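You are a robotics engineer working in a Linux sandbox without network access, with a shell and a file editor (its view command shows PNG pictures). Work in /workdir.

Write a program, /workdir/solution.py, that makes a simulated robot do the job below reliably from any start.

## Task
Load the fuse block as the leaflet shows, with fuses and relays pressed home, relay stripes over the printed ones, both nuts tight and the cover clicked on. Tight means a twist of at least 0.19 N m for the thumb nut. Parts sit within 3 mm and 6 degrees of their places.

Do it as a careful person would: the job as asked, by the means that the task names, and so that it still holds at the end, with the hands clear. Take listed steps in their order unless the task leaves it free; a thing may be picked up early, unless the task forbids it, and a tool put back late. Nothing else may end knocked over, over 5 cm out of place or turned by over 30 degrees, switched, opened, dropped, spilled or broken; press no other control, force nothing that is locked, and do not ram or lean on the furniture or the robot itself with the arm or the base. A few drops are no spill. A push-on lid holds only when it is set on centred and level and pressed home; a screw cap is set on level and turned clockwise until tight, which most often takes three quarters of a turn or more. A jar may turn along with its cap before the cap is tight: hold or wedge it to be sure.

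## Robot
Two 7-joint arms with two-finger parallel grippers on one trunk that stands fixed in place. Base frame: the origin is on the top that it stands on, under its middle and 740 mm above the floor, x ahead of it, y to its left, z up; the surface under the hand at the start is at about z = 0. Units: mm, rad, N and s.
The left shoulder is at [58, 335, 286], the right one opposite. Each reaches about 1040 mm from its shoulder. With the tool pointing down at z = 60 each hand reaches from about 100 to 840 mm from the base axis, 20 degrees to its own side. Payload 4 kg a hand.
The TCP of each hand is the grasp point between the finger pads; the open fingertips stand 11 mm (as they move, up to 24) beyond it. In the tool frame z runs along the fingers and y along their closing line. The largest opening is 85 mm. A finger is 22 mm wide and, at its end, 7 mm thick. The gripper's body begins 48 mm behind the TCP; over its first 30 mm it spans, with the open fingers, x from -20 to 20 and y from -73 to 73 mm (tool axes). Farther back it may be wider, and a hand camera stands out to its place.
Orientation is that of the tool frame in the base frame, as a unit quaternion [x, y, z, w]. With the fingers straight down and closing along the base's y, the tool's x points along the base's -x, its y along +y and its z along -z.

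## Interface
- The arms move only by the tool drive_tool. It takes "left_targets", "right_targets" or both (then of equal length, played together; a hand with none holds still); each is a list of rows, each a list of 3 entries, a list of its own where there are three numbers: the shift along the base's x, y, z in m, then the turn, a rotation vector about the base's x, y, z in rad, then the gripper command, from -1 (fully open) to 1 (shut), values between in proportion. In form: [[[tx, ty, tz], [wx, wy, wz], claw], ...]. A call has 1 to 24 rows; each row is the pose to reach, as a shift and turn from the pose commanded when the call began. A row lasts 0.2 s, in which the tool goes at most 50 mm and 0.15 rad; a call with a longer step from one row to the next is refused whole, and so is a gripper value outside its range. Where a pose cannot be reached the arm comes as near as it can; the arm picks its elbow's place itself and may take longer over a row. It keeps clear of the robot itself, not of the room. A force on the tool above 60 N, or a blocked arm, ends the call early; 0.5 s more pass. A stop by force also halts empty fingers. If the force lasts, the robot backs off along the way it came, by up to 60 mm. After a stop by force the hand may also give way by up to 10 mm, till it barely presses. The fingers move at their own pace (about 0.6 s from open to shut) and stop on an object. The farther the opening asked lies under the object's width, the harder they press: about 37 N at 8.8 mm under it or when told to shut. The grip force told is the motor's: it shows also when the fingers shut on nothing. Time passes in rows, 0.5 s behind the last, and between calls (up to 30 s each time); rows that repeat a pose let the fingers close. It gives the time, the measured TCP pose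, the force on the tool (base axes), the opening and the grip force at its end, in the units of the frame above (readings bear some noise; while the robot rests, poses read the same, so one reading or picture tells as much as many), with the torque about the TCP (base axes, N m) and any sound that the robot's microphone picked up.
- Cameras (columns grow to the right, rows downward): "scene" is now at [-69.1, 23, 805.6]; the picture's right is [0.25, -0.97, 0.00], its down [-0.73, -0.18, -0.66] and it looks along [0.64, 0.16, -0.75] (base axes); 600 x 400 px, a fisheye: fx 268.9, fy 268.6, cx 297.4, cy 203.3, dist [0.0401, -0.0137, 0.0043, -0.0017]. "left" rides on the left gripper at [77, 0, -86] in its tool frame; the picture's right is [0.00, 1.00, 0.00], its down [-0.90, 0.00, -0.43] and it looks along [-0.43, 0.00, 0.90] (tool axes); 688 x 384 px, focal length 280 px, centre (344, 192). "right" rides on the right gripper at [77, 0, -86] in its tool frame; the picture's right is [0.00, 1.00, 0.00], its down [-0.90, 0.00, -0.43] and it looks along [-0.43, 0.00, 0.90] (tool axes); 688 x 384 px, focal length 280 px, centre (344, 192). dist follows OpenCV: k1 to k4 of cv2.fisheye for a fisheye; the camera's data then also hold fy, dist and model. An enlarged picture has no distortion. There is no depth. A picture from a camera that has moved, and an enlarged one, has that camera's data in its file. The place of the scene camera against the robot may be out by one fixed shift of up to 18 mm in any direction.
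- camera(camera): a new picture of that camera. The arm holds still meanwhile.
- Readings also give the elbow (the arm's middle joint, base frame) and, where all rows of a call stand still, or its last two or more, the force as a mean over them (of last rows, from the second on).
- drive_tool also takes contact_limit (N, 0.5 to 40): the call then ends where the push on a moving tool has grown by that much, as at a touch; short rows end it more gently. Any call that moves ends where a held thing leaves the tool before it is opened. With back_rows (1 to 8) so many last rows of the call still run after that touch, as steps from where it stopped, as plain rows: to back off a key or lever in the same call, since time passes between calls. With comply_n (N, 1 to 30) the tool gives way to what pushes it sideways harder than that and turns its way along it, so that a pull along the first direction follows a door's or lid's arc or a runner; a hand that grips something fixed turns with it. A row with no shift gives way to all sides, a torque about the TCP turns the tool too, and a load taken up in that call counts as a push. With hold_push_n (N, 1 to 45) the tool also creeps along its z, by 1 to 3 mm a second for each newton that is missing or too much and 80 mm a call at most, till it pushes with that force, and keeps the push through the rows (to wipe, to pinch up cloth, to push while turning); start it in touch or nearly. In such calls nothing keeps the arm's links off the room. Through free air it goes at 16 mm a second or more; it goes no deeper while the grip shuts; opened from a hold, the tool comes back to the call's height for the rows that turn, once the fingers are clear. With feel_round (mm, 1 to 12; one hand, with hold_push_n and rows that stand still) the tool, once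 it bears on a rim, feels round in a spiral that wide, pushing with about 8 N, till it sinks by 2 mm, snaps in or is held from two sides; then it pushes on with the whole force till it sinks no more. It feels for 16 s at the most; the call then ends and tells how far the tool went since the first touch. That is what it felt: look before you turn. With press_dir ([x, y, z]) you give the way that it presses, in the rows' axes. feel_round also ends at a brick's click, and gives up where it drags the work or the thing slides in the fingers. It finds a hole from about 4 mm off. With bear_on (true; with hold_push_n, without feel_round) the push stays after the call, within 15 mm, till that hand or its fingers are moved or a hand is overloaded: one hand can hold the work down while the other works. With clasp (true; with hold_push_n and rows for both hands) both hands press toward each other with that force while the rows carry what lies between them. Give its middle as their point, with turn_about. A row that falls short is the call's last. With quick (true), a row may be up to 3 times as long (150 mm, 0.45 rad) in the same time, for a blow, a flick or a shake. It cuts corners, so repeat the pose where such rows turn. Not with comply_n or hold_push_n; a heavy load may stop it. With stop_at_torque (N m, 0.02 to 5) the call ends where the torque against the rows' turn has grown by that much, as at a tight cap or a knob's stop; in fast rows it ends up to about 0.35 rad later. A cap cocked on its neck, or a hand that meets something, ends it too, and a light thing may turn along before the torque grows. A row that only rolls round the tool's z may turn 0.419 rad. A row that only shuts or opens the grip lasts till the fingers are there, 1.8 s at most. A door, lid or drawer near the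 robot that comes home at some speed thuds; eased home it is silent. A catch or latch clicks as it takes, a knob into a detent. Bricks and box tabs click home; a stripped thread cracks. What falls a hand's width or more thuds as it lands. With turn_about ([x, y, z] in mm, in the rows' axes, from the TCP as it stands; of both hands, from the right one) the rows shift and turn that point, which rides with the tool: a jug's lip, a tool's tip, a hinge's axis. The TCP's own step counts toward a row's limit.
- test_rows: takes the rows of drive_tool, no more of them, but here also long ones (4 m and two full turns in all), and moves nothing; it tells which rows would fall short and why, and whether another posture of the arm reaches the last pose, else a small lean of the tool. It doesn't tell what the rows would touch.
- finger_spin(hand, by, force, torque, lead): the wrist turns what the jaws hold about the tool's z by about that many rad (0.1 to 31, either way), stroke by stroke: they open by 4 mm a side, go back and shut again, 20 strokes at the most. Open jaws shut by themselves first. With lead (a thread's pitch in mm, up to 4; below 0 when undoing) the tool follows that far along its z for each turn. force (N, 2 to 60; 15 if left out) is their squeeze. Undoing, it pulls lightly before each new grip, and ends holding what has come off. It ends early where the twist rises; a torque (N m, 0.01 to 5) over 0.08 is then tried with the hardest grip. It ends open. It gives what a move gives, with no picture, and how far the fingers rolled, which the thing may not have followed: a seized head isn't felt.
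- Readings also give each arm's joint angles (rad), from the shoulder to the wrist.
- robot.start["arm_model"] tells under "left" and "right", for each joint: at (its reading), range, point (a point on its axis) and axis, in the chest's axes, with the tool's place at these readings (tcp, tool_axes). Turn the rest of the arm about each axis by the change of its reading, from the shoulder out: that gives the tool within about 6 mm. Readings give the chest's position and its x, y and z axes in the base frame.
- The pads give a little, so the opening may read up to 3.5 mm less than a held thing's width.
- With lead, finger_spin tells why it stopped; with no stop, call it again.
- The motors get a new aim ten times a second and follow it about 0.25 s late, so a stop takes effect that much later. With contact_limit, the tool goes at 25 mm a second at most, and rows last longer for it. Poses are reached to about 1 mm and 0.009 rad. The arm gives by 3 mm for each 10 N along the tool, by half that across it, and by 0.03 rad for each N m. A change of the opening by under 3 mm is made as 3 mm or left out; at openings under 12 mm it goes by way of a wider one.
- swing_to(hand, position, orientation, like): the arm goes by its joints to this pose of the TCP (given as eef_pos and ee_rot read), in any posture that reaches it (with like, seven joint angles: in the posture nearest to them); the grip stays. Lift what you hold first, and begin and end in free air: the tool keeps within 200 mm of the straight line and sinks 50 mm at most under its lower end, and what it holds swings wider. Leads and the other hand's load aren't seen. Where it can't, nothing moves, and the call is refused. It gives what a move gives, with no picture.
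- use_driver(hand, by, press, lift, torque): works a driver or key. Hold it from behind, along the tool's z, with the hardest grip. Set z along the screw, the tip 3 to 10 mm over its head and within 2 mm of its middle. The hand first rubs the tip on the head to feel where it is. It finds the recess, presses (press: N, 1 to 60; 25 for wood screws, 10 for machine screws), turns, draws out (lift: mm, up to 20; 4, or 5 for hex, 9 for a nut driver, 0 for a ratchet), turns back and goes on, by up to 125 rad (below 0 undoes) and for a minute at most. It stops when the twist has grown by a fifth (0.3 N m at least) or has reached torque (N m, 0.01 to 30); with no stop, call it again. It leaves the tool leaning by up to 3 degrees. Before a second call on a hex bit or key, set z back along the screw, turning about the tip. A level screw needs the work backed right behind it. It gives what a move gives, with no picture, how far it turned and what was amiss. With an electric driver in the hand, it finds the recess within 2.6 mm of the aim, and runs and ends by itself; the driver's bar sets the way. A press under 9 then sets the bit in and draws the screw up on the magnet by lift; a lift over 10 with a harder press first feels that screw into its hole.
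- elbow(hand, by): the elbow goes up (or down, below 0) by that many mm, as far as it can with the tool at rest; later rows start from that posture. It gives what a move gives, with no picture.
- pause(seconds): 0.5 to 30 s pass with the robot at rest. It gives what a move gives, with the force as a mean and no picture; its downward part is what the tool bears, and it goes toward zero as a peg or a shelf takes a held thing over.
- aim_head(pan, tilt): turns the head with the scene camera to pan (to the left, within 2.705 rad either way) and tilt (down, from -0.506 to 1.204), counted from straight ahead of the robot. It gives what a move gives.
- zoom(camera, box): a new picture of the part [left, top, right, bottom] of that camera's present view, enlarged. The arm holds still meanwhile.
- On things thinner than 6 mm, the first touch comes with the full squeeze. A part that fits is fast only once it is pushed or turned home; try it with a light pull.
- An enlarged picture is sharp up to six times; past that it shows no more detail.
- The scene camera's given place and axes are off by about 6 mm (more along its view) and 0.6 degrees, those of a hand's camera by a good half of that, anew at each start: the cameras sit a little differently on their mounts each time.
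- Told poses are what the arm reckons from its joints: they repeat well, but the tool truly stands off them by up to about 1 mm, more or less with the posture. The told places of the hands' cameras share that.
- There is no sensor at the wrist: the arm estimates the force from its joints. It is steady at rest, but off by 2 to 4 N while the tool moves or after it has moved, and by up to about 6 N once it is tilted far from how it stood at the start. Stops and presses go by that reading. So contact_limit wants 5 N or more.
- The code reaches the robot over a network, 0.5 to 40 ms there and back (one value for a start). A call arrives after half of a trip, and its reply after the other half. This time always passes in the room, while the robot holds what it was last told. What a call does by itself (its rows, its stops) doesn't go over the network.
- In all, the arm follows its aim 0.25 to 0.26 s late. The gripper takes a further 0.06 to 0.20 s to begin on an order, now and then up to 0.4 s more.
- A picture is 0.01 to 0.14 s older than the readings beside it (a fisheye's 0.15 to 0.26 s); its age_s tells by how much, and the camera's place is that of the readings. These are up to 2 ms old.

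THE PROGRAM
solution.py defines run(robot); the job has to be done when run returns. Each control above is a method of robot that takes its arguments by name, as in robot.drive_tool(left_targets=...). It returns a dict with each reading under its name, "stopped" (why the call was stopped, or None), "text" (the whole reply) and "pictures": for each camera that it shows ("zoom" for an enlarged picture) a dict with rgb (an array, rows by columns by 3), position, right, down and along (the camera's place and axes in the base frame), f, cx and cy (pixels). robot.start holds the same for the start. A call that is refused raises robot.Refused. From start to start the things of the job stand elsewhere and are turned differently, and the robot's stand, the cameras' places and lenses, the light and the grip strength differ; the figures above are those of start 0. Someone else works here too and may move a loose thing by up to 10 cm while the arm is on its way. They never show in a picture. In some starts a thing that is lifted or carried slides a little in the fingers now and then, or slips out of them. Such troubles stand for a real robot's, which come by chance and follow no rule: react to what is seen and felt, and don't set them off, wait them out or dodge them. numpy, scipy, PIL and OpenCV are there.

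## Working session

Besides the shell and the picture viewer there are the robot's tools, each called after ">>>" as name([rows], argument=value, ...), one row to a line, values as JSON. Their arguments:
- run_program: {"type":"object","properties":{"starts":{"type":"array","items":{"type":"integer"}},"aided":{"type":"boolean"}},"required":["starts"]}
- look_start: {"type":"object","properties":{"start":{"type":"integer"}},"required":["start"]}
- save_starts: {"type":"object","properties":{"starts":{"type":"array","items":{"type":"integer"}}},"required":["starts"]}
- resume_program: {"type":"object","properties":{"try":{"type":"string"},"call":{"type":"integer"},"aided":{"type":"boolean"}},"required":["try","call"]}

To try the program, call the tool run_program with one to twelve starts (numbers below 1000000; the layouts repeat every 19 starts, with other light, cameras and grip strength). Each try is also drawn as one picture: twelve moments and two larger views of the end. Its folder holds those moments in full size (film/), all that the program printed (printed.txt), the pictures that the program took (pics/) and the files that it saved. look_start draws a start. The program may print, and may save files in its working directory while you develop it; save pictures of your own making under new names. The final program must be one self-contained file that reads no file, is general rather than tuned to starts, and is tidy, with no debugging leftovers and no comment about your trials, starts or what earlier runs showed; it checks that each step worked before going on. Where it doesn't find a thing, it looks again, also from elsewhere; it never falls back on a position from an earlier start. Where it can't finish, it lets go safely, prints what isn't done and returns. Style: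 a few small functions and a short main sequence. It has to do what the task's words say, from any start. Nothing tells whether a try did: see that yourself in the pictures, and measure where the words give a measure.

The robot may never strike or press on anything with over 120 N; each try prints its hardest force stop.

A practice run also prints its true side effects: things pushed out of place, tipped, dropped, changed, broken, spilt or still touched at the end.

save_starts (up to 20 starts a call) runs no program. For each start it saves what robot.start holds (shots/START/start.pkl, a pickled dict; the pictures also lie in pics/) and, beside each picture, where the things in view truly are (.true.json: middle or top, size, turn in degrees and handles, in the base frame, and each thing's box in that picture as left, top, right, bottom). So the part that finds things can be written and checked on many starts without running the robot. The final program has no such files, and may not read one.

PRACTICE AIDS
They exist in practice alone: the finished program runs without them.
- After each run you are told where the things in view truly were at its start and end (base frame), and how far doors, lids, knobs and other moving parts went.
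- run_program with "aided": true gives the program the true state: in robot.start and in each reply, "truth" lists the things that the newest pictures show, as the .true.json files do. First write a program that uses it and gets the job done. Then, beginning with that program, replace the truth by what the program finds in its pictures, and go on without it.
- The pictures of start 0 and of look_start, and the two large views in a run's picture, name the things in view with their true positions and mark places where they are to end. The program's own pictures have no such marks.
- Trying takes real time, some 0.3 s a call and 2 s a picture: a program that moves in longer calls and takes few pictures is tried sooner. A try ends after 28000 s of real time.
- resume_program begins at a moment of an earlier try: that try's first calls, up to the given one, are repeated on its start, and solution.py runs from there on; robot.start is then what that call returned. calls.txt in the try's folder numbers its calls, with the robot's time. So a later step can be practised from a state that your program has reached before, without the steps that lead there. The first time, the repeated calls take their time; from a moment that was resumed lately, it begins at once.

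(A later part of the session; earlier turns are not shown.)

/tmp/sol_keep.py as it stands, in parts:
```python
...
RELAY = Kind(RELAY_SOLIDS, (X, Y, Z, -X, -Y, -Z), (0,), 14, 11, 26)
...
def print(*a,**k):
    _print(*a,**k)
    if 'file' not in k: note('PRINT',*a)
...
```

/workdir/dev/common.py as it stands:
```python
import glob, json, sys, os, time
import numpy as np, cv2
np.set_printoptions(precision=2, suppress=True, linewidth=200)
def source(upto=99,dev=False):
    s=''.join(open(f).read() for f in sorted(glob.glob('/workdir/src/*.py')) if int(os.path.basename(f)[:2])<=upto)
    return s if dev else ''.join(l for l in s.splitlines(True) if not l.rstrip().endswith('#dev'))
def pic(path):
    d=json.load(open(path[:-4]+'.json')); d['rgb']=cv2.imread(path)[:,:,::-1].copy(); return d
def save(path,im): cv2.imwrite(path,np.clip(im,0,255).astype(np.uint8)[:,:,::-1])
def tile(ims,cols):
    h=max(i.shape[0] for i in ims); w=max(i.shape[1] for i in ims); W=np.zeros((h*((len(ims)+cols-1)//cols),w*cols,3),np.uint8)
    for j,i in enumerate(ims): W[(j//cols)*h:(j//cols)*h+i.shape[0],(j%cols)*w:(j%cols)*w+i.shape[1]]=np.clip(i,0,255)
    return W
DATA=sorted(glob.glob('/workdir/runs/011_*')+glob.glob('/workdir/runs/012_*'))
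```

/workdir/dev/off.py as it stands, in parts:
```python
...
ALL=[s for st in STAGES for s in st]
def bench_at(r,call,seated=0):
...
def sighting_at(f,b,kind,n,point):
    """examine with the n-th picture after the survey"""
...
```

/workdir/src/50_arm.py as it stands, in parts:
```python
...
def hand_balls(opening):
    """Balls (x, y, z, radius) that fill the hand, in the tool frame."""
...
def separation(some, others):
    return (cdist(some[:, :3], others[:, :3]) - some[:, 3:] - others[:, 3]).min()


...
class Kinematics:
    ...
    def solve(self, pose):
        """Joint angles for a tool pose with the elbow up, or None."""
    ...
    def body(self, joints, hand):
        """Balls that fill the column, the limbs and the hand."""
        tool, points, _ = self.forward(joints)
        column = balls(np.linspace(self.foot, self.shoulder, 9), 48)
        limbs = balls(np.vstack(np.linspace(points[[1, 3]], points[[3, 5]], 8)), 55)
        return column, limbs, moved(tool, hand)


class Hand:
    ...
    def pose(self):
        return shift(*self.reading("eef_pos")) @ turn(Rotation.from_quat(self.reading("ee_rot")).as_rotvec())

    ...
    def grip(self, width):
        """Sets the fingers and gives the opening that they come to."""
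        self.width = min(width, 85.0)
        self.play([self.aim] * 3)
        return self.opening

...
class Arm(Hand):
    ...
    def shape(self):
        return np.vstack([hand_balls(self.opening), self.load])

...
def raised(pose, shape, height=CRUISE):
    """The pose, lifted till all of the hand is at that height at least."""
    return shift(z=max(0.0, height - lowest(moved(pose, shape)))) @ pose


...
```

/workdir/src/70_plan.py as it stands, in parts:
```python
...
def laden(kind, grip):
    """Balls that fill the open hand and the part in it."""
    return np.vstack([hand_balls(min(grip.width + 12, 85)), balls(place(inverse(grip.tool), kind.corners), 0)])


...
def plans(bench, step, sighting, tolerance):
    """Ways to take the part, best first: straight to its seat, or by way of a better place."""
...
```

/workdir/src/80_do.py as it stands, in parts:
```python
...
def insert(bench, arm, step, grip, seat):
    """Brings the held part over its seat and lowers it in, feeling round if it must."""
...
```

>>> resume_program(try="030_start1", call=451, aided=true)

```text
start 1: the program ran to its end; ended at 927 s after 103 calls; force stops 0; side effects: fuse block is still touched; picture: runs/032_start1/film.png
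truly, at the start (base frame, mm): fuse block middle [323.0, -55.0, 23.0], turned -88.0 degrees; main fuse link middle [346.0, -286.0, 8.0], turned -161.0 degrees; fuse puller middle [474.0, -247.0, 19.0], turned 60.0 degrees; yellow fuse middle [254.0, 303.0, 5.0], turned 122.0 degrees; red fuse middle [122.0, 162.0, 5.0], turned 165.0 degrees; green fuse middle [185.0, 1.0, 5.0], turned -8.0 degrees; blue fuse middle [495.0, 240.0, 5.0], turned -37.0 degrees; yellow fuse middle [179.0, 59.0, 5.0], turned -162.0 degrees; orange fuse middle [450.0, 305.0, 5.0], turned 56.0 degrees; green fuse middle [480.0, 178.0, 5.0], turned 104.0 degrees; red fuse middle [106.0, 29.0, 5.0], turned -168.0 degrees; blue fuse middle [326.0, 307.0, 5.0], turned -112.0 degrees; relay middle [265.0, -280.0, 14.0], turned 58.0 degrees; relay middle [171.0, -345.0, 14.0], turned 159.0 degrees; relay middle [342.0, -383.0, 14.0], turned 22.0 degrees; thumb nut middle [491.0, -111.0, 7.0], turned 77.0 degrees
truly, at the end (base frame, mm): fuse block middle [335.0, -51.0, 22.0], turned -95.0 degrees; main fuse link middle [360.0, -120.0, 35.0], turned -94.0 degrees; fuse puller middle [474.0, -247.0, 19.0], turned 60.0 degrees; yellow fuse middle [254.0, 303.0, 5.0], turned 122.0 degrees; red fuse middle [122.0, 162.0, 5.0], turned 165.0 degrees; blue fuse middle [326.0, 307.0, 5.0], turned -112.0 degrees; relay middle [265.0, -280.0, 14.0], turned 58.0 degrees; thumb nut middle [491.0, -111.0, 7.0], turned 77.0 degrees; thumb nut middle [357.0, -146.0, 37.0], turned -141.0 degrees; relay rack middle [335.0, -212.0, 11.0], turned -90.0 degrees; fuse rack middle [330.0, 192.0, 11.0], turned -90.0 degrees; leaflet middle [624.0, -30.0, 133.0], turned -90.0 degrees
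start ([(-120.0, [357.0, -145.0, 37.0])], [-88.0]) [ 356.3 -147.4   58.9] [ 356.9  -147.35   59.97]
push6 M0 -0.15 [-0.08 -0.14  0.    0.08  0.02  0.13] open -0.04 F [0.3 0.6 1.6] 22.8 nut [-120.0, -124.0, -124.0, -125.0, -125.0, -129.0] ([(-129.0, [357.0, -145.0, 37.0])], [-88.0])
push6 M0 -0.04 [ 0.06  0.04  0.1   0.09  0.1  -0.32] open -0.02 F [ 0.8 -0.6  3.8] 23.3 nut [-129.0, -130.0, -131.0, -131.0, -132.0, -132.0] ([(-132.0, [357.0, -145.0, 37.0])], [-88.0])
push0 M0 -0.21 [-0.17  0.09 -0.04  0.  ] open -0.04 F [-0.8 -2.4  0.4] 24.2 nut [-131.0, -132.0, -135.0, -140.0] ([(-140.0, [357.0, -145.0, 37.0])], [-95.0])
holder [ 0.4  4.  25.2] [-0.47  0.4   2.21]
held0 M0 -0.14 [-0.11 -0.29 -0.22  0.14 -0.05 -0.28] open -0.25 F [-1.2  0.   0.5] 25.5 nut [-140.0, -140.0, -140.0, -140.0, -140.0, -140.0] ([(-140.0, [357.0, -145.0, 37.0])], [-95.0])
held0 M0 -0.2 [-0.22 -0.22 -0.2   0.12 -0.01 -0.21] open -0.16 F [-0.9  0.   0.7] 25.3 nut [-140.0, -140.0, -140.0, -140.0, -141.0, -141.0] ([(-141.0, [357.0, -146.0, 37.0])], [-95.0])
holder [ 0.6  4.1 24.8]
spin 0.19 ['fingers rolled: 0.035', 'strokes: 2', 'stopped: the twist at the wrist rose to the torque asked for'] ([(-140.0, [357.0, -145.0, 37.0])], [-95.0])
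spin 0.3 ['fingers rolled: 0.035', 'strokes: 2', 'stopped: the twist at the wrist rose to the torque asked for'] ([(-140.0, [357.0, -146.0, 37.0])], [-95.0])
spin 0.5 ['fingers rolled: 0.698', 'strokes: 2'] ([(-141.0, [357.0, -146.0, 37.0])], [-95.0])
```

```bash
cd /workdir; for s in 1 7; do grep " tw " runs/030_start$s/log.txt | awk '{printf "%s", substr($4,1,1)} END {print ""}'; grep -h "block d" runs/030_start$s/log.txt | cut -d[ -f3 | tr '\n' ' '; echo; done; grep -B1 -A3 "free" runs/030_start1/log.txt | cut -c1-120 | head -12
```

```text
TFTFFFTFFFFFFFTFFFTFTFFFFFFFFFFFFFFFFFFFFFFFFFFFFFFFT
-0.7  1.6  0.3  0.5  0.1 -1. ]  0.   0.  -0.1  0.4  0.2 -0. ] -0.6  1.7  0.5  0.2  0.1 -0.8] -1.2 -0.2  0.1  0.2  0.1 -0.1] -0.3 -0.1 -0.   0.1  0.1 -0. ] 0.6 1.3 0.  0.1 0.1 0.5]  0.6 -0.7  0.1  0.2  0.1 -0.4]  0.3  0.2 -0.1  0.1  0.1 -0. ] -0.5  0.9  0.1  0.2  0.1  0.1] -0.3 -0.2  0.3  0.1  0.1  0. ]  0.3  0.5  0.1  0.1  0.1 -0.1] -0.  -0.   0.   0.1  0.1  0.3]  0.2 -0.   0.1  0.1  0.1 -0.2] 
FFFFFFFFFFFFFFFFFFFFFFFFFFFFFFFFFFFFFFFFFFFFFFFFT
-0.9  1.4  0.4  0.5  0.  -0.1]  0.5  0.  -0.7  0.3 -0.  -0. ]  0.2 -1.6  0.1 -0.3 -0.1  0.4] -0.5 -0.2 -0.2 -0.1 -0.1 -0.2] -0.3 -0.2 -0.1  0.  -0.  -0. ] -0.8  0.1  0.2  0.2  0.1  0. ]  0.8  0.1  0.1 -0.2 -0.1 -0.1]  0.1  0.  -0.1 -0.1 -0.  -0.1] -0.2  0.1  0.2 -0.1 -0.  -0.1]  0.3  0.1  0.  -0.2 -0.  -0. ] -0.1 -0.  -0.1 -0.1  0.  -0.4] -0.6  0.2  0.4  0.2  0.2 -0.2]  0.6  0.4 -0.  -0.1 -0.1 -0.1] 
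[99|168] tw 1 True [] [(-88.0, [323.0, -54.0])]
[113|187] free [-0.02 -0.01  0.    0.   -0.01 -0.02 -0.02 -0.02] -0.01 [-3.8 -1.1 15.3]
[113|187] tw 2 False [] [(-88.0, [323.0, -54.0])]
[119|195]   call right drive_tool stopped in row 3 (right hand): the torque grew by the amount asked; the commanded pose
[127|203] free [-0.06 -0.05 -0.05 -0.05 -0.05 -0.05 -0.05 -0.07] -0.05 [-2.3 -1.4 -0.9]
[127|203] tw 3 True [] [(-88.0, [323.0, -54.0])]
[133|213] tw 4 False [] [(-88.0, [324.0, -54.0])]
[139|224] tw 5 False [] [(-88.0, [324.0, -54.0])]
```

```bash
cd /workdir; grep -h "out of reach\|swing refused" runs/028_start*/log.txt | cut -c1-260 | sed 's/left hand out of reach, approached as far as the arm can//; s/right hand out of reach, approached as far as the arm can//' | head -24; cat > /tmp/a.py <<'E'
import sys; sys.path.insert(0,'dev')
from off import *
def diag(arm,j,shape,rival):
    column, limbs, hand = arm.kinematics.body(j, shape); oc,ol,oh=arm.other.kinematics.body(rival, hand_balls(85))
    d=cdist(hand[:,:3],oc[:,:3])-hand[:,3:]-oc[:,3]; i,k=np.unravel_index(d.argmin(),d.shape)
    return dict(col=separation(hand,oc),lc=separation(limbs,oc),limb=separation(np.vstack([hand,limbs]),ol),own=separation(hand,column),ball=shape[i],z=oc[k,2])
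f,b=bench_at('028_start1',666,10); s=sighting_at(f,b,RELAY,0,(177.6,-347.6,0)); st=ALL[10]
for p in islice(plans(b,st,s,15),6):
    t=p.pose@p.grip.tool; print(p.arm.name,p.grip.width,t[:3,2],t[:3,0])
    for tt in (t,raised(t,laden(RELAY,p.grip))): print('   ',{k:np.round(v) for k,v in diag(p.arm,p.arm.kinematics.solve(tt),laden(RELAY,p.grip),p.arm.other.parked).items()})
E
python3 /tmp/a.py
```

```text
[623|1077] swing refused
[674|1156] swing refused
[679|1165]   call left drive_tool : row 2 (row 2: the arm would meet the robot's body; short by 17.0 mm and 0.0 rad)
[696|1198] swing refused
[703|1208]   call left drive_tool : row 1 (row 1: the arm would meet the robot's body; short by 13.0 mm and 0.0 rad)
[704|1208]   call left drive_tool : row 1 (row 1: the arm would meet the robot's body; short by 5.0 mm and 0.0 rad)
[721|1244] swing refused
[731|1254]   call left drive_tool : row 1 (row 1: the arm would meet the robot's body; short by 14.0 mm and 0.017 rad)
[732|1254]   call left drive_tool : row 2 (row 2: the arm would meet the robot's body; short by 6.0 mm and 0.0 rad)
[775|1340] swing refused
[730|1348] swing refused
[858|1643] swing refused
[860|1644]   call left drive_tool : row 2 (row 2: the arm would meet the other arm; short by 17.0 mm and 0.0 rad)
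[861|1645]   call left drive_tool : row 1 (row 1: the arm would meet the robot's body; short by 20.0 mm and 0.0 rad)
[326|638] swing refused
[395|750]   call left drive_tool : row 2 (row 2: the arm would meet the other arm; short by 4.0 mm and 0.0 rad)
[457|863] swing refused
[514|957] swing refused
[638|1182] swing refused
examine q 0.84 [ 177.8 -344.8   13.9] [1. 0. 0.] 554.0850830078125 0.8178981 0
left 38.010000000000005 [-0.09 -0.25 -0.97] [-0.35 -0.9   0.26]
    {'col': np.float64(10.0), 'lc': np.float64(59.0), 'limb': np.float64(35.0), 'own': np.float64(527.0), 'ball': array([  60.,   25., -162.,   27.]), 'z': np.float64(214.0)}
    {'col': np.float64(11.0), 'lc': np.float64(115.0), 'limb': np.float64(8.0), 'own': np.float64(535.0), 'ball': array([  0.,  54., -62.,  15.]), 'z': np.float64(214.0)}
left 38.010000000000005 [-0.09 -0.25 -0.97] [-0.35 -0.9   0.26]
    {'col': np.float64(10.0), 'lc': np.float64(59.0), 'limb': np.float64(35.0), 'own': np.float64(527.0), 'ball': array([  60.,   25., -162.,   27.]), 'z': np.float64(214.0)}
    {'col': np.float64(11.0), 'lc': np.float64(115.0), 'limb': np.float64(8.0), 'own': np.float64(535.0), 'ball': array([  0.,  54., -62.,  15.]), 'z': np.float64(214.0)}
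left 38.010000000000005 [-0.09 -0.25 -0.97] [ 0.35  0.9  -0.26]
    {'col': np.float64(10.0), 'lc': np.float64(59.0), 'limb': np.float64(47.0), 'own': np.float64(506.0), 'ball': array([  0., -54., -62.,  15.]), 'z': np.float64(107.0)}
    {'col': np.float64(11.0), 'lc': np.float64(115.0), 'limb': np.float64(34.0), 'own': np.float64(507.0), 'ball': array([  0., -54., -62.,  15.]), 'z': np.float64(214.0)}
left 38.010000000000005 [-0.09 -0.25 -0.97] [ 0.35  0.9  -0.26]
    {'col': np.float64(10.0), 'lc': np.float64(59.0), 'limb': np.float64(47.0), 'own': np.float64(506.0), 'ball': array([  0., -54., -62.,  15.]), 'z': np.float64(107.0)}
    {'col': np.float64(11.0), 'lc': np.float64(115.0), 'limb': np.float64(34.0), 'own': np.float64(507.0), 'ball': array([  0., -54., -62.,  15.]), 'z': np.float64(214.0)}
right 27.7 [-0.46  0.18 -0.87] [ 0.81 -0.32 -0.5 ]
    {'col': np.float64(598.0), 'lc': np.float64(562.0), 'limb': np.float64(559.0), 'own': np.float64(45.0), 'ball': array([  0., -52., -62.,  15.]), 'z': np.float64(71.0)}
    {'col': np.float64(598.0), 'lc': np.float64(562.0), 'limb': np.float64(559.0), 'own': np.float64(44.0), 'ball': array([  0., -52., -62.,  15.]), 'z': np.float64(179.0)}
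right 27.7 [-0.46  0.18 -0.87] [ 0.81 -0.32 -0.5 ]
    {'col': np.float64(598.0), 'lc': np.float64(562.0), 'limb': np.float64(559.0), 'own': np.float64(45.0), 'ball': array([  0., -52., -62.,  15.]), 'z': np.float64(71.0)}
    {'col': np.float64(598.0), 'lc': np.float64(562.0), 'limb': np.float64(559.0), 'own': np.float64(44.0), 'ball': array([  0., -52., -62.,  15.]), 'z': np.float64(179.0)}
```

```bash
cd /workdir; ls; wc -l src/*; ls dev; cat dev/mk.sh
```

```text
dev
pics
runs
shots
solution.py
src
start0
  101 src/10_geometry.py
   70 src/20_shapes.py
   48 src/25_job.py
   97 src/30_camera.py
   90 src/40_fit.py
  107 src/42_search.py
  305 src/50_arm.py
  229 src/60_bench.py
  150 src/70_plan.py
  285 src/80_do.py
   63 src/90_main.py
 1545 total
_emb.py
base.py
blk.pkl
blk.py
cal.py
collect.py
common.py
cov.pkl
draw.py
e1.py
e2.py
e3.py
e4.py
e5.py
ed.py
fit.py
hooks.py
last.sh
log.py
m.sh
mk.sh
mont.py
off.py
res.py
t1.py
t10.py
t11.py
t12.py
t13.py
t14.py
t15.py
t16.py
t2.py
t3.py
t4.py
t5.py
t6.py
t7.py
t8.py
t9.py
x1.py
x2.py
x3.py
x4.py
x5.py
x6.py
x7.py
xb.py
y1.py
y2.py
y3.py
y4.py
y5.py
y6.py
#!/bin/bash
# mk.sh final | mk.sh - | mk.sh extra1.py,extra2.py
cd /workdir; python3 - "$@" <<'P'
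import sys; sys.path.insert(0,'dev')
from common import source
a=sys.argv[1]
if a=='final': s=source()
else: s=source(dev=True)+open('dev/hooks.py').read()+''.join(open('dev/'+f).read() for f in a.split(',') if f!='-')
open('solution.py','w').write(s.rstrip()+'\n'); compile(s,'solution.py','exec'); print(len(s.splitlines()),'lines')
P
```

```bash
cd /workdir; cat src/10* src/20* src/25* src/30*
```

```text
"""Load the fuse block as its leaflet shows.

The head camera finds the parts; the hand cameras, calibrated on the block, measure them by
fitting their outlines. Fuses and relays lie on their sides, so one hand picks each up and
passes it to the other, which plugs it in from above. Lengths are in mm; poses are 4 x 4.
"""
from collections import namedtuple
from contextlib import suppress
from itertools import islice, product

import cv2
import numpy as np
from scipy.optimize import least_squares
from scipy.spatial import ConvexHull
from scipy.spatial.distance import cdist
from scipy.spatial.transform import Rotation

DEG = np.pi / 180
X, Y, Z = np.eye(3)


class Trouble(Exception):
    """A step did not work out."""


class Refusal(Trouble):
    """The robot would not make a move."""


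# ---------------------------------------------------------------- poses

def shift(x=0.0, y=0.0, z=0.0):
    pose = np.eye(4)
    pose[:3, 3] = x, y, z
    return pose


def turn(vector):
    pose = np.eye(4)
    pose[:3, :3] = cv2.Rodrigues(np.asarray(vector, float))[0]
    return pose


def frame(origin, z, x):
    """The pose at origin with this z axis and an x axis as near to x as can be."""
    z = unit(z)
    x = unit(x - z * np.dot(x, z))
    pose = shift(*origin)
    pose[:3, :3] = np.column_stack([x, np.cross(z, x), z])
    return pose


def spin(degrees):
    return turn(Z * degrees * DEG)


def inverse(pose):
    return np.linalg.inv(pose)


def place(pose, points):
    return np.asarray(points, float) @ pose[:3, :3].T + pose[:3, 3]


def unit(v):
    v = np.asarray(v, float)
    return v / np.maximum(np.linalg.norm(v, axis=-1, keepdims=True), 1e-9)


def length(v):
    return np.linalg.norm(v, axis=-1)


def heading(angle):
    return np.array([np.cos(angle), np.sin(angle), 0.0])


def bearing(vector):
    return np.arctan2(vector[1], vector[0])


def rotation_between(a, b):
    return Rotation.from_matrix(b[:3, :3] @ a[:3, :3].T).as_rotvec()


def gap(a, b):
    """Distance and angle between two poses."""
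    return length(b[:3, 3] - a[:3, 3]), length(rotation_between(a, b))


def nudged(pose, move, rotation=(0, 0, 0)):
    """The pose shifted, and turned about its own origin, in base axes."""
    result = turn(rotation) @ pose
    result[:3, 3] = pose[:3, 3] + move
    return result


def blend(a, b, share):
    return nudged(a, share * (b[:3, 3] - a[:3, 3]), share * rotation_between(a, b))


# ---------------------------------------------------------------- shapes

class Solid:
    """A convex piece of one colour."""

    def __init__(self, colour, corners):
        self.colour, self.corners = colour, np.array(corners, float)
        self.planes = np.unique(ConvexHull(self.corners).equations.round(4), axis=0)
        self.flat = np.ptp(self.corners[:, 2]) < 0.1

    def shows(self, pose, eye):
        """A flat mark is seen only from above."""
        return not self.flat or place(inverse(pose), eye)[2] > self.corners[0, 2] + 20

    def hides(self, eye, points, margin):
        """Which of the points lie behind it, when it is grown by the margin."""
        rate = (points - eye) @ self.planes[:, :3].T
        share = (margin - self.planes[:, 3] - self.planes[:, :3] @ eye) / np.where(rate == 0, 1e-9, rate)
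        enters, leaves = np.where(rate < 0, share, 0).max(1), np.where(rate >= 0, share, 1).min(1)
        return enters < np.minimum(leaves, 1)


def stack(colour, levels, x=0.0, y=0.0):
    """A solid through rectangles, each given as length, width and z."""
    return Solid(colour, [(x + i * a / 2, y + j * b / 2, z)
                          for a, b, z in levels for i, j in product((-1, 1), repeat=2)])


def box(colour, a, b, low, high, x=0.0, y=0.0):
    return stack(colour, [(a, b, low), (a, b, high)], x, y)


def mark(colour, a, b, z, x=0.0, y=0.0):
    return box(colour, a, b, z, z + 0.01, x, y)


def disc(colour, diameter, low, high, x=0.0, y=0.0):
    return Solid(colour, [heading(angle * DEG) * diameter / 2 + (x, y, z)
                          for angle in range(0, 360, 15) for z in (low, high)])


BALL = Solid(None, unit([corner for corner in product((-1, 0, 1), repeat=3) if any(corner)]))
BLADES = [(7, 1.6, 0, 8), (1.6, 7, 8.4, 0), (1.6, 7, -8.4, 0), (1.6, 7, 0, -7.5)]
SLOTS = [(-92 + 20 * i, -31) for i in range(9)]
SOCKETS = [(-90, 30), (-48, 30), (-6, 30)]
STUDS = [(42, 30), (92, 30)]

BLOCK = ([box("grey", 224, 112, 0, 20), box(None, 181.7, 36, 20, 27, -12, -31),
          mark("dark", 9.6, 16.5, 20, 98, -31)]
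         + [mark("dark", 9.7, 29.8, 27, *at) for at in SLOTS]
         + [mark(colour, a, b, 20, x + dx, y + dy) for x, y in SOCKETS
            for colour, (a, b, dx, dy) in [("light", (34.2, 34.2, 0, 0)), ("dark", (31.3, 31.3, 0, 0)),
                                           ("light", (28.9, 3.35, 0, 12.8))]
            + [("dark", blade) for blade in BLADES]]
         + [disc("brass", 18, 20, 28, *at) for at in STUDS])


def fuse_solids(colour):
    return ([stack(colour, [(7.6, 27.4, 0), (8.8, 28.6, 1.5), (9.2, 30, 19.5), (9.2, 30, 22)])]
            + [box("metal", 0.8, 8, -12.3, 0, 0, y) for y in (-8, 8)])


RELAY_SOLIDS = ([box("black", 27.7, 27.7, 0.2, 25.9), mark("white", 25, 4, 26, 0, 10.5)]
                + [box("brass", a - 0.5, b - 0.5, -12, 0, x, y) for a, b, x, y in BLADES])
LINK_SOLIDS = [box("purple", 18, 18, 2, 15), box("metal", 68, 18, 0, 2)]
NUT_SOLIDS = [disc("brass", 26, 0, 14), disc("dark", 6.3, 14, 14.01)]
PULLER_SOLIDS = [box("white", 12, 18, 13, 38), box("white", 8.8, 15.6, 0, 13)]
COVER_SOLIDS = [box("clear", 187, 41, 0, 30)] + [mark("dark", 120, 1.6, 30.4, 0, y) for y in (-14, 14)]


# ---------------------------------------------------------------- the job

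class Kind:
    """A sort of part.

    rests are its axes that may point up while it lies loose, turns the angles at which it fits
    its seat, and tips the level on it down to which the fingers reach when they seat it. If it
    misses its way in, it comes to rest rim mm above its seat. press is the force that clicks it in.
    """

    def __init__(self, solids, rests, turns, tips, rim, press=0):
        self.solids, self.rests, self.turns = solids, rests, turns
        self.tips, self.rim, self.press = tips, rim, press
        self.corners = np.vstack([solid.corners for solid in solids])
        self.middle = solids[0].corners.mean(0)
        self.size = np.ptp(self.corners, axis=0).max()

    def screens(self, pose):
        """Its solids that hide what lies behind them, each with the pose."""
        return [(solid, pose) for solid in self.solids if not solid.flat and solid.colour != "clear"]


class Step:
    """A part with its seat on the block. A nut goes on down its thread from there."""

    def __init__(self, name, kind, seat, thread=0):
        self.name, self.kind, self.seat, self.home = name, kind, seat, shift(z=-thread) @ seat


FUSE_ORDER = ["yellow", "red", "green", "blue", "yellow", "orange", "green", "red", "blue"]
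FUSE = {colour: Kind(fuse_solids(colour), (X, Y, Z, -Z), (0, 180), 11, 12, 26) for colour in FUSE_ORDER}
RELAY = Kind(RELAY_SOLIDS, (X, Y, Z, -X, -Y, -Z), (0,), 14, 11, 26)
LINK = Kind(LINK_SOLIDS, (Z, Y, -Z), (0, 180), 4, 17)
NUT = Kind(NUT_SOLIDS, (Z, X), (0, 90, 180, 270), 4, 9)
PULLER = Kind(PULLER_SOLIDS, (Z, X, Y, -Z), (0, 180), 24, 13)
COVER = Kind(COVER_SOLIDS, (Z,), (0, 180), 12, 7, 30)

STAGES = [
    [Step(f"{colour} fuse {i + 1}", FUSE[colour], shift(*SLOTS[i], 22.5))
     for i, colour in enumerate(FUSE_ORDER)],
    [Step(f"relay {i + 1}", RELAY, shift(*at, 21)) for i, at in enumerate(SOCKETS)],
    [Step("main link", LINK, shift(*np.mean(STUDS, 0), 28))],
    [Step(f"nut {i + 1}", NUT, shift(*at, 36), 6) for i, at in enumerate(STUDS)],
    [Step("fuse puller", PULLER, shift(98, -31, 7))],
    [Step("cover", COVER, shift(-12, -31, 20))],
]


# ---------------------------------------------------------------- pictures

TABLE = np.array([103, 125, 104], np.float32)
HUES = {"red": (3, 9, 0.3), "orange": (25, 7, 0.56), "brass": (42, 10, 0.42), "yellow": (51, 7, 0.4),
        "green": (130, 20, 0.33), "blue": (217, 18, 0.25), "purple": (273, 20, 0.22),
        "table": (122, 38, 0.075), "metal": (42, 22, 0.1)}          # hue, its spread, least saturation


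def ramp(value, zero, one):
    return np.clip((value - zero) / (one - zero), 0, 1)


def likeness(colour, rgb):
    """How well balanced pixels match a named colour, from 0 to 1."""
    hue, saturation, value = np.moveaxis(cv2.cvtColor(rgb, cv2.COLOR_RGB2HSV), -1, 0)
    if colour in HUES:
        middle, spread, least = HUES[colour]
        match = np.exp(-(((hue - middle + 180) % 360 - 180) / spread) ** 4)
        match *= ramp(saturation, 0.7 * least, 1.3 * least)
        if colour in ("table", "metal"):
            match *= ramp(saturation, 0.42, 0.32)
        return np.maximum(match, likeness("white", rgb)) if colour == "metal" else match
    if colour in ("light", "dark"):
        return np.log(value + 10) * (1.5 if colour == "light" else -1.5)
    if colour in ("clear", "bare"):
        green = 2 - (rgb[..., 0] + rgb[..., 2]) / (rgb[..., 1] + 1)
        veiled = ramp(green, 0.32, 0.26) * ramp(value, 70, 100)
        return likeness("table", rgb) * (veiled if colour == "clear" else 1 - veiled) * ramp(value, 40, 60)
    plain = ramp(saturation, 0.28, 0.18) * (1 - likeness("table", rgb))
    if colour == "black":
        return np.maximum(plain * ramp(value, 135, 75), ramp(value, 90, 65) * ramp(saturation, 0.45, 0.3))
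    return plain * (ramp(value, 110, 190) if colour == "white" else ramp(value, 30, 60))


def white_balance(rgb):
    """Gains that bring the green bench top, the commonest colour, to a set tint."""
    pixels = cv2.blur(rgb, (3, 3)).reshape(-1, 3)[::5] + 1.0
    tints, tint = np.log(pixels[:, ::2] / pixels[:, 1:2]), np.array([-0.18, -0.19])
    for reach in (0.16, 0.1, 0.06, 0.06):
        near = length(tints - tint) < reach
        tint = np.median(tints[near], 0)
    return TABLE / np.median(pixels[near], 0)


class View:
    """One pinhole picture with its camera's pose."""

    def __init__(self, picture, gains=np.ones(3), correction=np.eye(4)):
        self.told = frame(picture["position"], picture["along"], np.array(picture["right"]))
        self.pose = self.told @ correction
        self.f, self.centre = picture["f"], np.array([picture["cx"], picture["cy"]]) - 0.5
        self.rgb = cv2.GaussianBlur((picture["rgb"] * gains).astype(np.float32), (0, 0), 0.8)
        self.size = np.array(self.rgb.shape[1::-1])

    @property
    def eye(self):
        return self.pose[:3, 3]

    def local(self, points):
        return (np.asarray(points, float) - self.eye) @ self.pose[:3, :3]

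    def project(self, points):
        q = self.local(points)
        return q[..., :2] / np.maximum(q[..., 2:], 1.0) * self.f + self.centre

    def inside(self, pixels, margin=0):
        return ((pixels >= margin) & (pixels <= self.size - 1 - margin)).all(-1)


class Grid:
    """A map of the table: rows run along y, columns along x."""

    def __init__(self, low, high, cell):
        self.low, self.cell = np.array(low[:2], float), cell
        self.shape = tuple(np.round((np.array(high[:2]) - self.low) / cell).astype(int)[::-1])

    def points(self, z):
        rows, columns = np.indices(self.shape)
        return np.dstack([self.low[0] + columns * self.cell, self.low[1] + rows * self.cell,
                          np.full(self.shape, float(z))])

    def point(self, pixel, z=0.0):
        return np.append(self.low + np.asarray(pixel) * self.cell, z)

    def pixels(self, points):
        return (np.asarray(points)[..., :2] - self.low) / self.cell

    def read(self, image, points):
        cells = np.clip(np.round(self.pixels(points)).astype(int), 0, np.array(self.shape[::-1]) - 1)
        return image[cells[..., 1], cells[..., 0]]


def sample(image, pixels):
    return cv2.remap(image, pixels.astype(np.float32), None, cv2.INTER_LINEAR,
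                     borderMode=cv2.BORDER_REPLICATE)
```

```bash
cd /workdir; cat src/50*
```

```text
# ---------------------------------------------------------------- arms

CAMERA = frame((77, 0, -86), (-0.43, 0, 0.903), Y)    # in the tool frame
PICTURE, FOCAL = np.array([688.0, 384.0]), 280.0
WRIST = 310.0                                         # from the wrist joint to the TCP
CRUISE = 105.0                                        # a height above all that stands on the table


def fingertip(opening):
    """How far the fingertips stand beyond the TCP."""
    return np.sqrt(57.15 ** 2 - (opening / 2 - 4.9) ** 2) - 32.6


def finger_solids(opening):
    """The two fingers, in the tool frame."""
    half, tip = opening / 2, fingertip(opening)
    levels = [(11, 7, 0), (11, 15, 12), (13, 22, 40), (19, 40, 70)]
    return [Solid(None, [(i * x, side * (half + y), tip - back) for x, outer, back in part
                         for i in (-1, 1) for y in (1.5, outer)])
            for side in (-1, 1) for part in (levels[:3], levels[2:])]


def hand_balls(opening):
    """Balls (x, y, z, radius) that fill the hand, in the tool frame."""
    half, tip = opening / 2, fingertip(opening)
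    links = [(0, side * y, z, r) for side in (1, -1) for y, z, r in (
        (half + 3, tip - 8, 5), (half + 8, tip - 42, 14), (half * 0.7 + 26, tip - 56, 14),
        (half * 0.3 + 46, -62, 15))]
    body = [(0, 0, z, r) for z, r in ((-72, 30), (-105, 42), (-150, 44), (-200, 46), (-255, 48))]
    fittings = [(83, 0, -98, 23), (-43, 0, -108, 26), (60, 25, -162, 27), (60, -25, -162, 27)]
    return np.array(links + body + fittings, float)


def balls(points, radius):
    return np.column_stack([points, np.full(len(points), float(radius))])


def moved(pose, spheres):
    return np.column_stack([place(pose, spheres[:, :3]), spheres[:, 3]])


def separation(some, others):
    return (cdist(some[:, :3], others[:, :3]) - some[:, 3:] - others[:, 3]).min()


def lowest(spheres):
    return (spheres[:, 2] - spheres[:, 3]).min()


MAST_FOOT = np.array([(0, 0, 20, 52), (0, 0, 65, 42), (50, 0, 103, 31), (10, 0, 100, 34), (-40, 0, 100, 34)])
MAST = np.vstack([MAST_FOOT, balls(np.linspace((0, 0, 120), (-90, 0, 720), 20), 25), (-80, 0, 790, 100)])


class Kinematics:
    """Forward and inverse kinematics of one arm, from the robot's own arm model."""

    def __init__(self, start, name):
        model = start["arm_model"][name]
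        chest = frame(start["chest position"], start["chest axes"][2], np.array(start["chest axes"][0]))
        self.zero, self.range = np.array(model["at"]), np.array(model["range"])
        self.points = place(chest, model["point"])
        self.axes = unit(np.array(model["axis"]) @ chest[:3, :3].T)
        self.tool = chest @ frame(model["tcp"], model["tool_axes"][2], np.array(model["tool_axes"][0]))
        self.foot = self.points[0] * (1, 1, 0)
        self.shoulder = self.foot + Z * self.points[1, 2]

    def forward(self, joints):
        """The tool's pose, and each joint's point and axis."""
        chain, points, axes = np.eye(4), [], []
        for point, axis, angle in zip(self.points, self.axes, joints - self.zero):
            points.append(chain[:3, :3] @ point + chain[:3, 3])
            axes.append(chain[:3, :3] @ axis)
            link = turn(axis * angle)
            link[:3, 3] = point - link[:3, :3] @ point
            chain = chain @ link
        return chain @ self.tool, np.array(points), np.array(axes)

    def solve(self, pose):
        """Joint angles for a tool pose with the elbow up, or None."""
        out = pose[:3, 3] - WRIST * pose[:3, 2] - self.shoulder
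        if not 250 < length(out) < 722:
            return None
        joints, free = np.array([self.axes[0, 2] * bearing(out), 0.5, 0, 1.7, 0, 1, 0]), [0, 1, 3, 4, 5, 6]
        for _ in range(30):
            tool, points, axes = self.forward(joints)
            error = np.append((pose[:3, 3] - tool[:3, 3]) / 300, rotation_between(tool, pose))
            if np.abs(error).max() < 5e-4:
                return self.within_range(joints)
            jacobian = np.vstack([np.cross(axes, tool[:3, 3] - points).T / 300, axes.T])[:, free]
            step = jacobian.T @ np.linalg.solve(jacobian @ jacobian.T + 1e-3 * np.eye(6), error)
            joints[free] += step * min(1, 0.6 / np.abs(step).max())
        return None

    def within_range(self, joints):
        if joints[5] < 0:
            joints = joints * (1, 1, 1, 1, 1, -1, 1) + (0, 0, 0, 0, np.pi, 0, np.pi)
        joints = (joints + np.pi) % (2 * np.pi) - np.pi
        fits = (joints > self.range[:, 0] + 0.04).all() and (joints < self.range[:, 1] - 0.04).all()
        return joints if fits and joints[3] > 0 and joints[5] > 0.15 else None

    def body(self, joints, hand):
        """Balls that fill the column, the limbs and the hand."""
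        tool, points, _ = self.forward(joints)
        column = balls(np.linspace(self.foot, self.shoulder, 9), 48)
        limbs = balls(np.vstack(np.linspace(points[[1, 3]], points[[3, 5]], 8)), 55)
        return column, limbs, moved(tool, hand)


class Hand:
    """Drives one hand along lines and takes its pictures."""

    def __init__(self, robot, name, readings):
        self.robot, self.name, self.readings = robot, name, readings
        self.aim, self.width, self.correction, self.clicks = self.pose, 85.0, np.eye(4), 0
        self.gains = white_balance(robot.start["pictures"][name]["rgb"])

    def reading(self, key):
        return np.array(self.readings[f"{self.name}_{key}"], float)

    @property
    def pose(self):
        return shift(*self.reading("eef_pos")) @ turn(Rotation.from_quat(self.reading("ee_rot")).as_rotvec())

    @property
    def opening(self):
        return float(self.reading("opening"))

    def fingers(self):
        return [(solid, self.pose) for solid in finger_solids(self.opening)]

    def call(self, control, **arguments):
        try:
            reply = getattr(self.robot, control)(**arguments)
        except self.robot.Refused as refusal:
            raise Refusal(str(refusal)) from refusal
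        self.readings.update(reply)
        self.clicks += any("heard" in line and ("snap" in line or "click" in line)
                           for line in reply["text"].splitlines())
        note_call(self, control, reply)  #dev
        return reply

    def play(self, poses, **options):
        """Runs through the poses, a row each. Gives the reply of the last call."""
        claw = float(np.clip(1 - self.width / 42.5, -1, 1))
        for first in range(0, len(poses), 24):
            part = poses[first:first + 24]
            rows = [[((pose - self.aim)[:3, 3] / 1000).round(5).tolist(),
                     rotation_between(self.aim, pose).tolist(), claw] for pose in part]
            reply = self.call("drive_tool", **{self.name + "_targets": rows}, **options)
            distance, angle = gap(part[-1], self.pose)
            if reply["stopped"] or distance > 20 or angle > 0.08:
                self.aim = self.pose
                if reply["stopped"] and not options:
                    raise Trouble(reply["stopped"])
                break
            unloaded = length(self.reading("ft_force")) < 6 and gap(self.aim, part[-1])[0] > 12
            self.aim = blend(part[-1], self.pose, 0.3 if unloaded else 0)
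        return reply

    def line(self, target, step=30.0, swing=0.12, rest=0, **options):
        """A straight move, in rows of at most step mm and swing rad."""
        distance, angle = gap(self.aim, target)
        count = int(max(distance / step, angle / swing)) + 1
        poses = [blend(self.aim, target, (i + 1) / count) for i in range(count)]
        return self.play(poses + [target] * rest, **options)

    def swing(self, pose, joints):
        reply = self.call("swing_to", hand=self.name, position=pose[:3, 3].tolist(), like=joints.tolist(),
                          orientation=Rotation.from_matrix(pose[:3, :3]).as_quat().tolist())
        self.aim = self.pose if reply["stopped"] or gap(pose, self.pose)[0] > 3 else pose
        if reply["stopped"]:
            raise Trouble(reply["stopped"])

    def push(self, force, rows=2, **options):
        """Pushes along the fingers for so many rows."""
        self.play([self.aim] * rows, hold_push_n=force, **options)
        self.aim = self.pose

    def grip(self, width):
        """Sets the fingers and gives the opening that they come to."""
        self.width = min(width, 85.0)
        self.play([self.aim] * 3)
        return self.opening

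    def look(self, point, span):
        """An enlarged picture about the point, some span mm high."""
        q = place(inverse(self.pose @ CAMERA), point)
        half = PICTURE / 2 / np.clip(PICTURE[1] * q[2] / FOCAL / span, 1.0, 6.0)
        middle = np.clip(PICTURE / 2 + FOCAL * q[:2] / q[2], half, PICTURE - half)
        reply = self.call("zoom", camera=self.name, box=np.append(middle - half, middle + half).tolist())
        return View(reply["pictures"]["zoom"], self.gains, self.correction)


class Arm(Hand):
    """A hand that also finds clear ways over the bench."""

    def __init__(self, robot, name, readings):
        super().__init__(robot, name, readings)
        self.kinematics, self.side = Kinematics(robot.start, name), 1 if name == "left" else -1
        self.other, self.room, self.wall, self.load = None, MAST, np.inf, np.zeros((0, 4))
        self.parking = frame((300, self.side * 560, 320), -Z, heading(-0.5 * self.side))
        self.parked = self.kinematics.solve(self.parking)

    @property
    def joints(self):
        return self.reading("joint angles")

    @property
    def shape(self):
        return np.vstack([hand_balls(self.opening), self.load])

    def clearance(self, joints, shape, rival):
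        """The least gap to the room, to its own column and to the other arm in the rival posture."""
        column, limbs, hand = self.kinematics.body(joints, shape)
        others = np.vstack([self.room, *self.other.kinematics.body(rival, hand_balls(self.other.opening))])
        own = np.vstack([limbs, hand])
        return min(separation(own, others), separation(hand, column), self.wall - (own[:, 0] + own[:, 3]).max())

    def posture(self, pose, shape, rival=None):
        """Joint angles for the pose, or None if it is out of reach or in the way of something."""
        joints = self.kinematics.solve(pose)
        rival = self.other.parked if rival is None else rival
        return joints if joints is not None and self.clearance(joints, shape, rival) > 4 else None

    def reaches(self, pose, shape):
        """Whether it can come down to the pose from above."""
        return all(self.posture(each, shape) is not None for each in (pose, raised(pose, shape)))

    def route(self, goal):
        """Joint angles that lead from here to the goal's, high over the table and clear of all."""
        shape, ends, rival = self.shape, np.array([self.joints, goal]), self.other.joints
        least = min(20, *(self.clearance(joints, shape, rival) - 2 for joints in ends))
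        floor = min(CRUISE, *(lowest(self.kinematics.body(joints, shape)[2]) for joints in ends)) - 15

        def clear(joints):
            return (lowest(self.kinematics.body(joints, shape)[2]) > floor
                    and self.clearance(joints, shape, rival) > least)

        for between in detours(ends):
            if all(self.kinematics.within_range(joints) is not None and clear(joints) for joints in between):
                stops = [ends[0], *between, goal]
                if all(clear(joints) for joints in joint_path(stops, 0.05)):
                    return joint_path(stops, np.array([1, 1, 1.5, 1, 1.5, 1.5, 7]))
        raise Trouble("no clear way")

    def travel(self, pose):
        """Goes to the pose: straight up, on by the joints, and straight down."""
        goal = self.kinematics.solve(raised(pose, self.shape))
        if goal is None:
            raise Trouble("out of reach")
        if lowest(moved(self.pose, self.shape)) < CRUISE - 8:
            self.line(raised(self.aim, self.shape), step=20)
        for joints in self.route(goal):
            try:
                self.swing(self.kinematics.forward(joints)[0], joints)
            except Refusal:
                note("swing refused")  #dev
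                for between in joint_path([self.joints, joints], 0.2):
                    self.line(self.kinematics.forward(between)[0])
        self.line(pose)
        if gap(self.pose, pose)[0] > 6:
            raise Trouble("the arm fell short")

    def park(self):
        if gap(self.pose, self.parking)[0] > 10:
            self.travel(self.parking)

    def viewpoint(self, target, distance, slants=(5, 20, 35), side=None):
        """A pose from which the camera sees the target: near to this posture, or from that side."""
        for slant in slants:
            options = []
            for azimuth in np.arange(0, 360, 30) * DEG:
                back = heading(azimuth) * np.sin(slant * DEG) + Z * np.cos(slant * DEG)
                pose = frame(target + distance * back, -back, np.cross(heading(azimuth), Z)) @ inverse(CAMERA)
                joints = self.posture(pose, self.shape)
                if joints is not None:
                    cost = length(joints - self.joints) if side is None else -np.cos(azimuth - side)
                    options.append((cost, azimuth, pose))
            if options:
                return min(options)[2]
        return None


def raised(pose, shape, height=CRUISE):
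    """The pose, lifted till all of the hand is at that height at least."""
    return shift(z=max(0.0, height - lowest(moved(pose, shape)))) @ pose


def detours(ends):
    """Postures to go by between two ends: none, then higher ones, then ever farther ones at random."""
    yield []
    chance = np.random.default_rng(0)
    for size in np.linspace(0.15, 0.8, 200):
        up = size * np.array([0, -1, 0, 0, 0, 1, 0])
        aside = chance.normal(size=7) * (1, 0.5, 0, 1, 0, 0.5, 0) * (size - 0.15) * 2
        near = ends + up + aside
        yield from (near[:1], near[1:], near)


def joint_path(stops, step):
    """Postures along the stops, without the first, at most a step apart."""
    return np.vstack([np.linspace(a, b, int(np.abs((b - a) / step).max()) + 2)[1:]
                      for a, b in zip(stops, stops[1:])])
```

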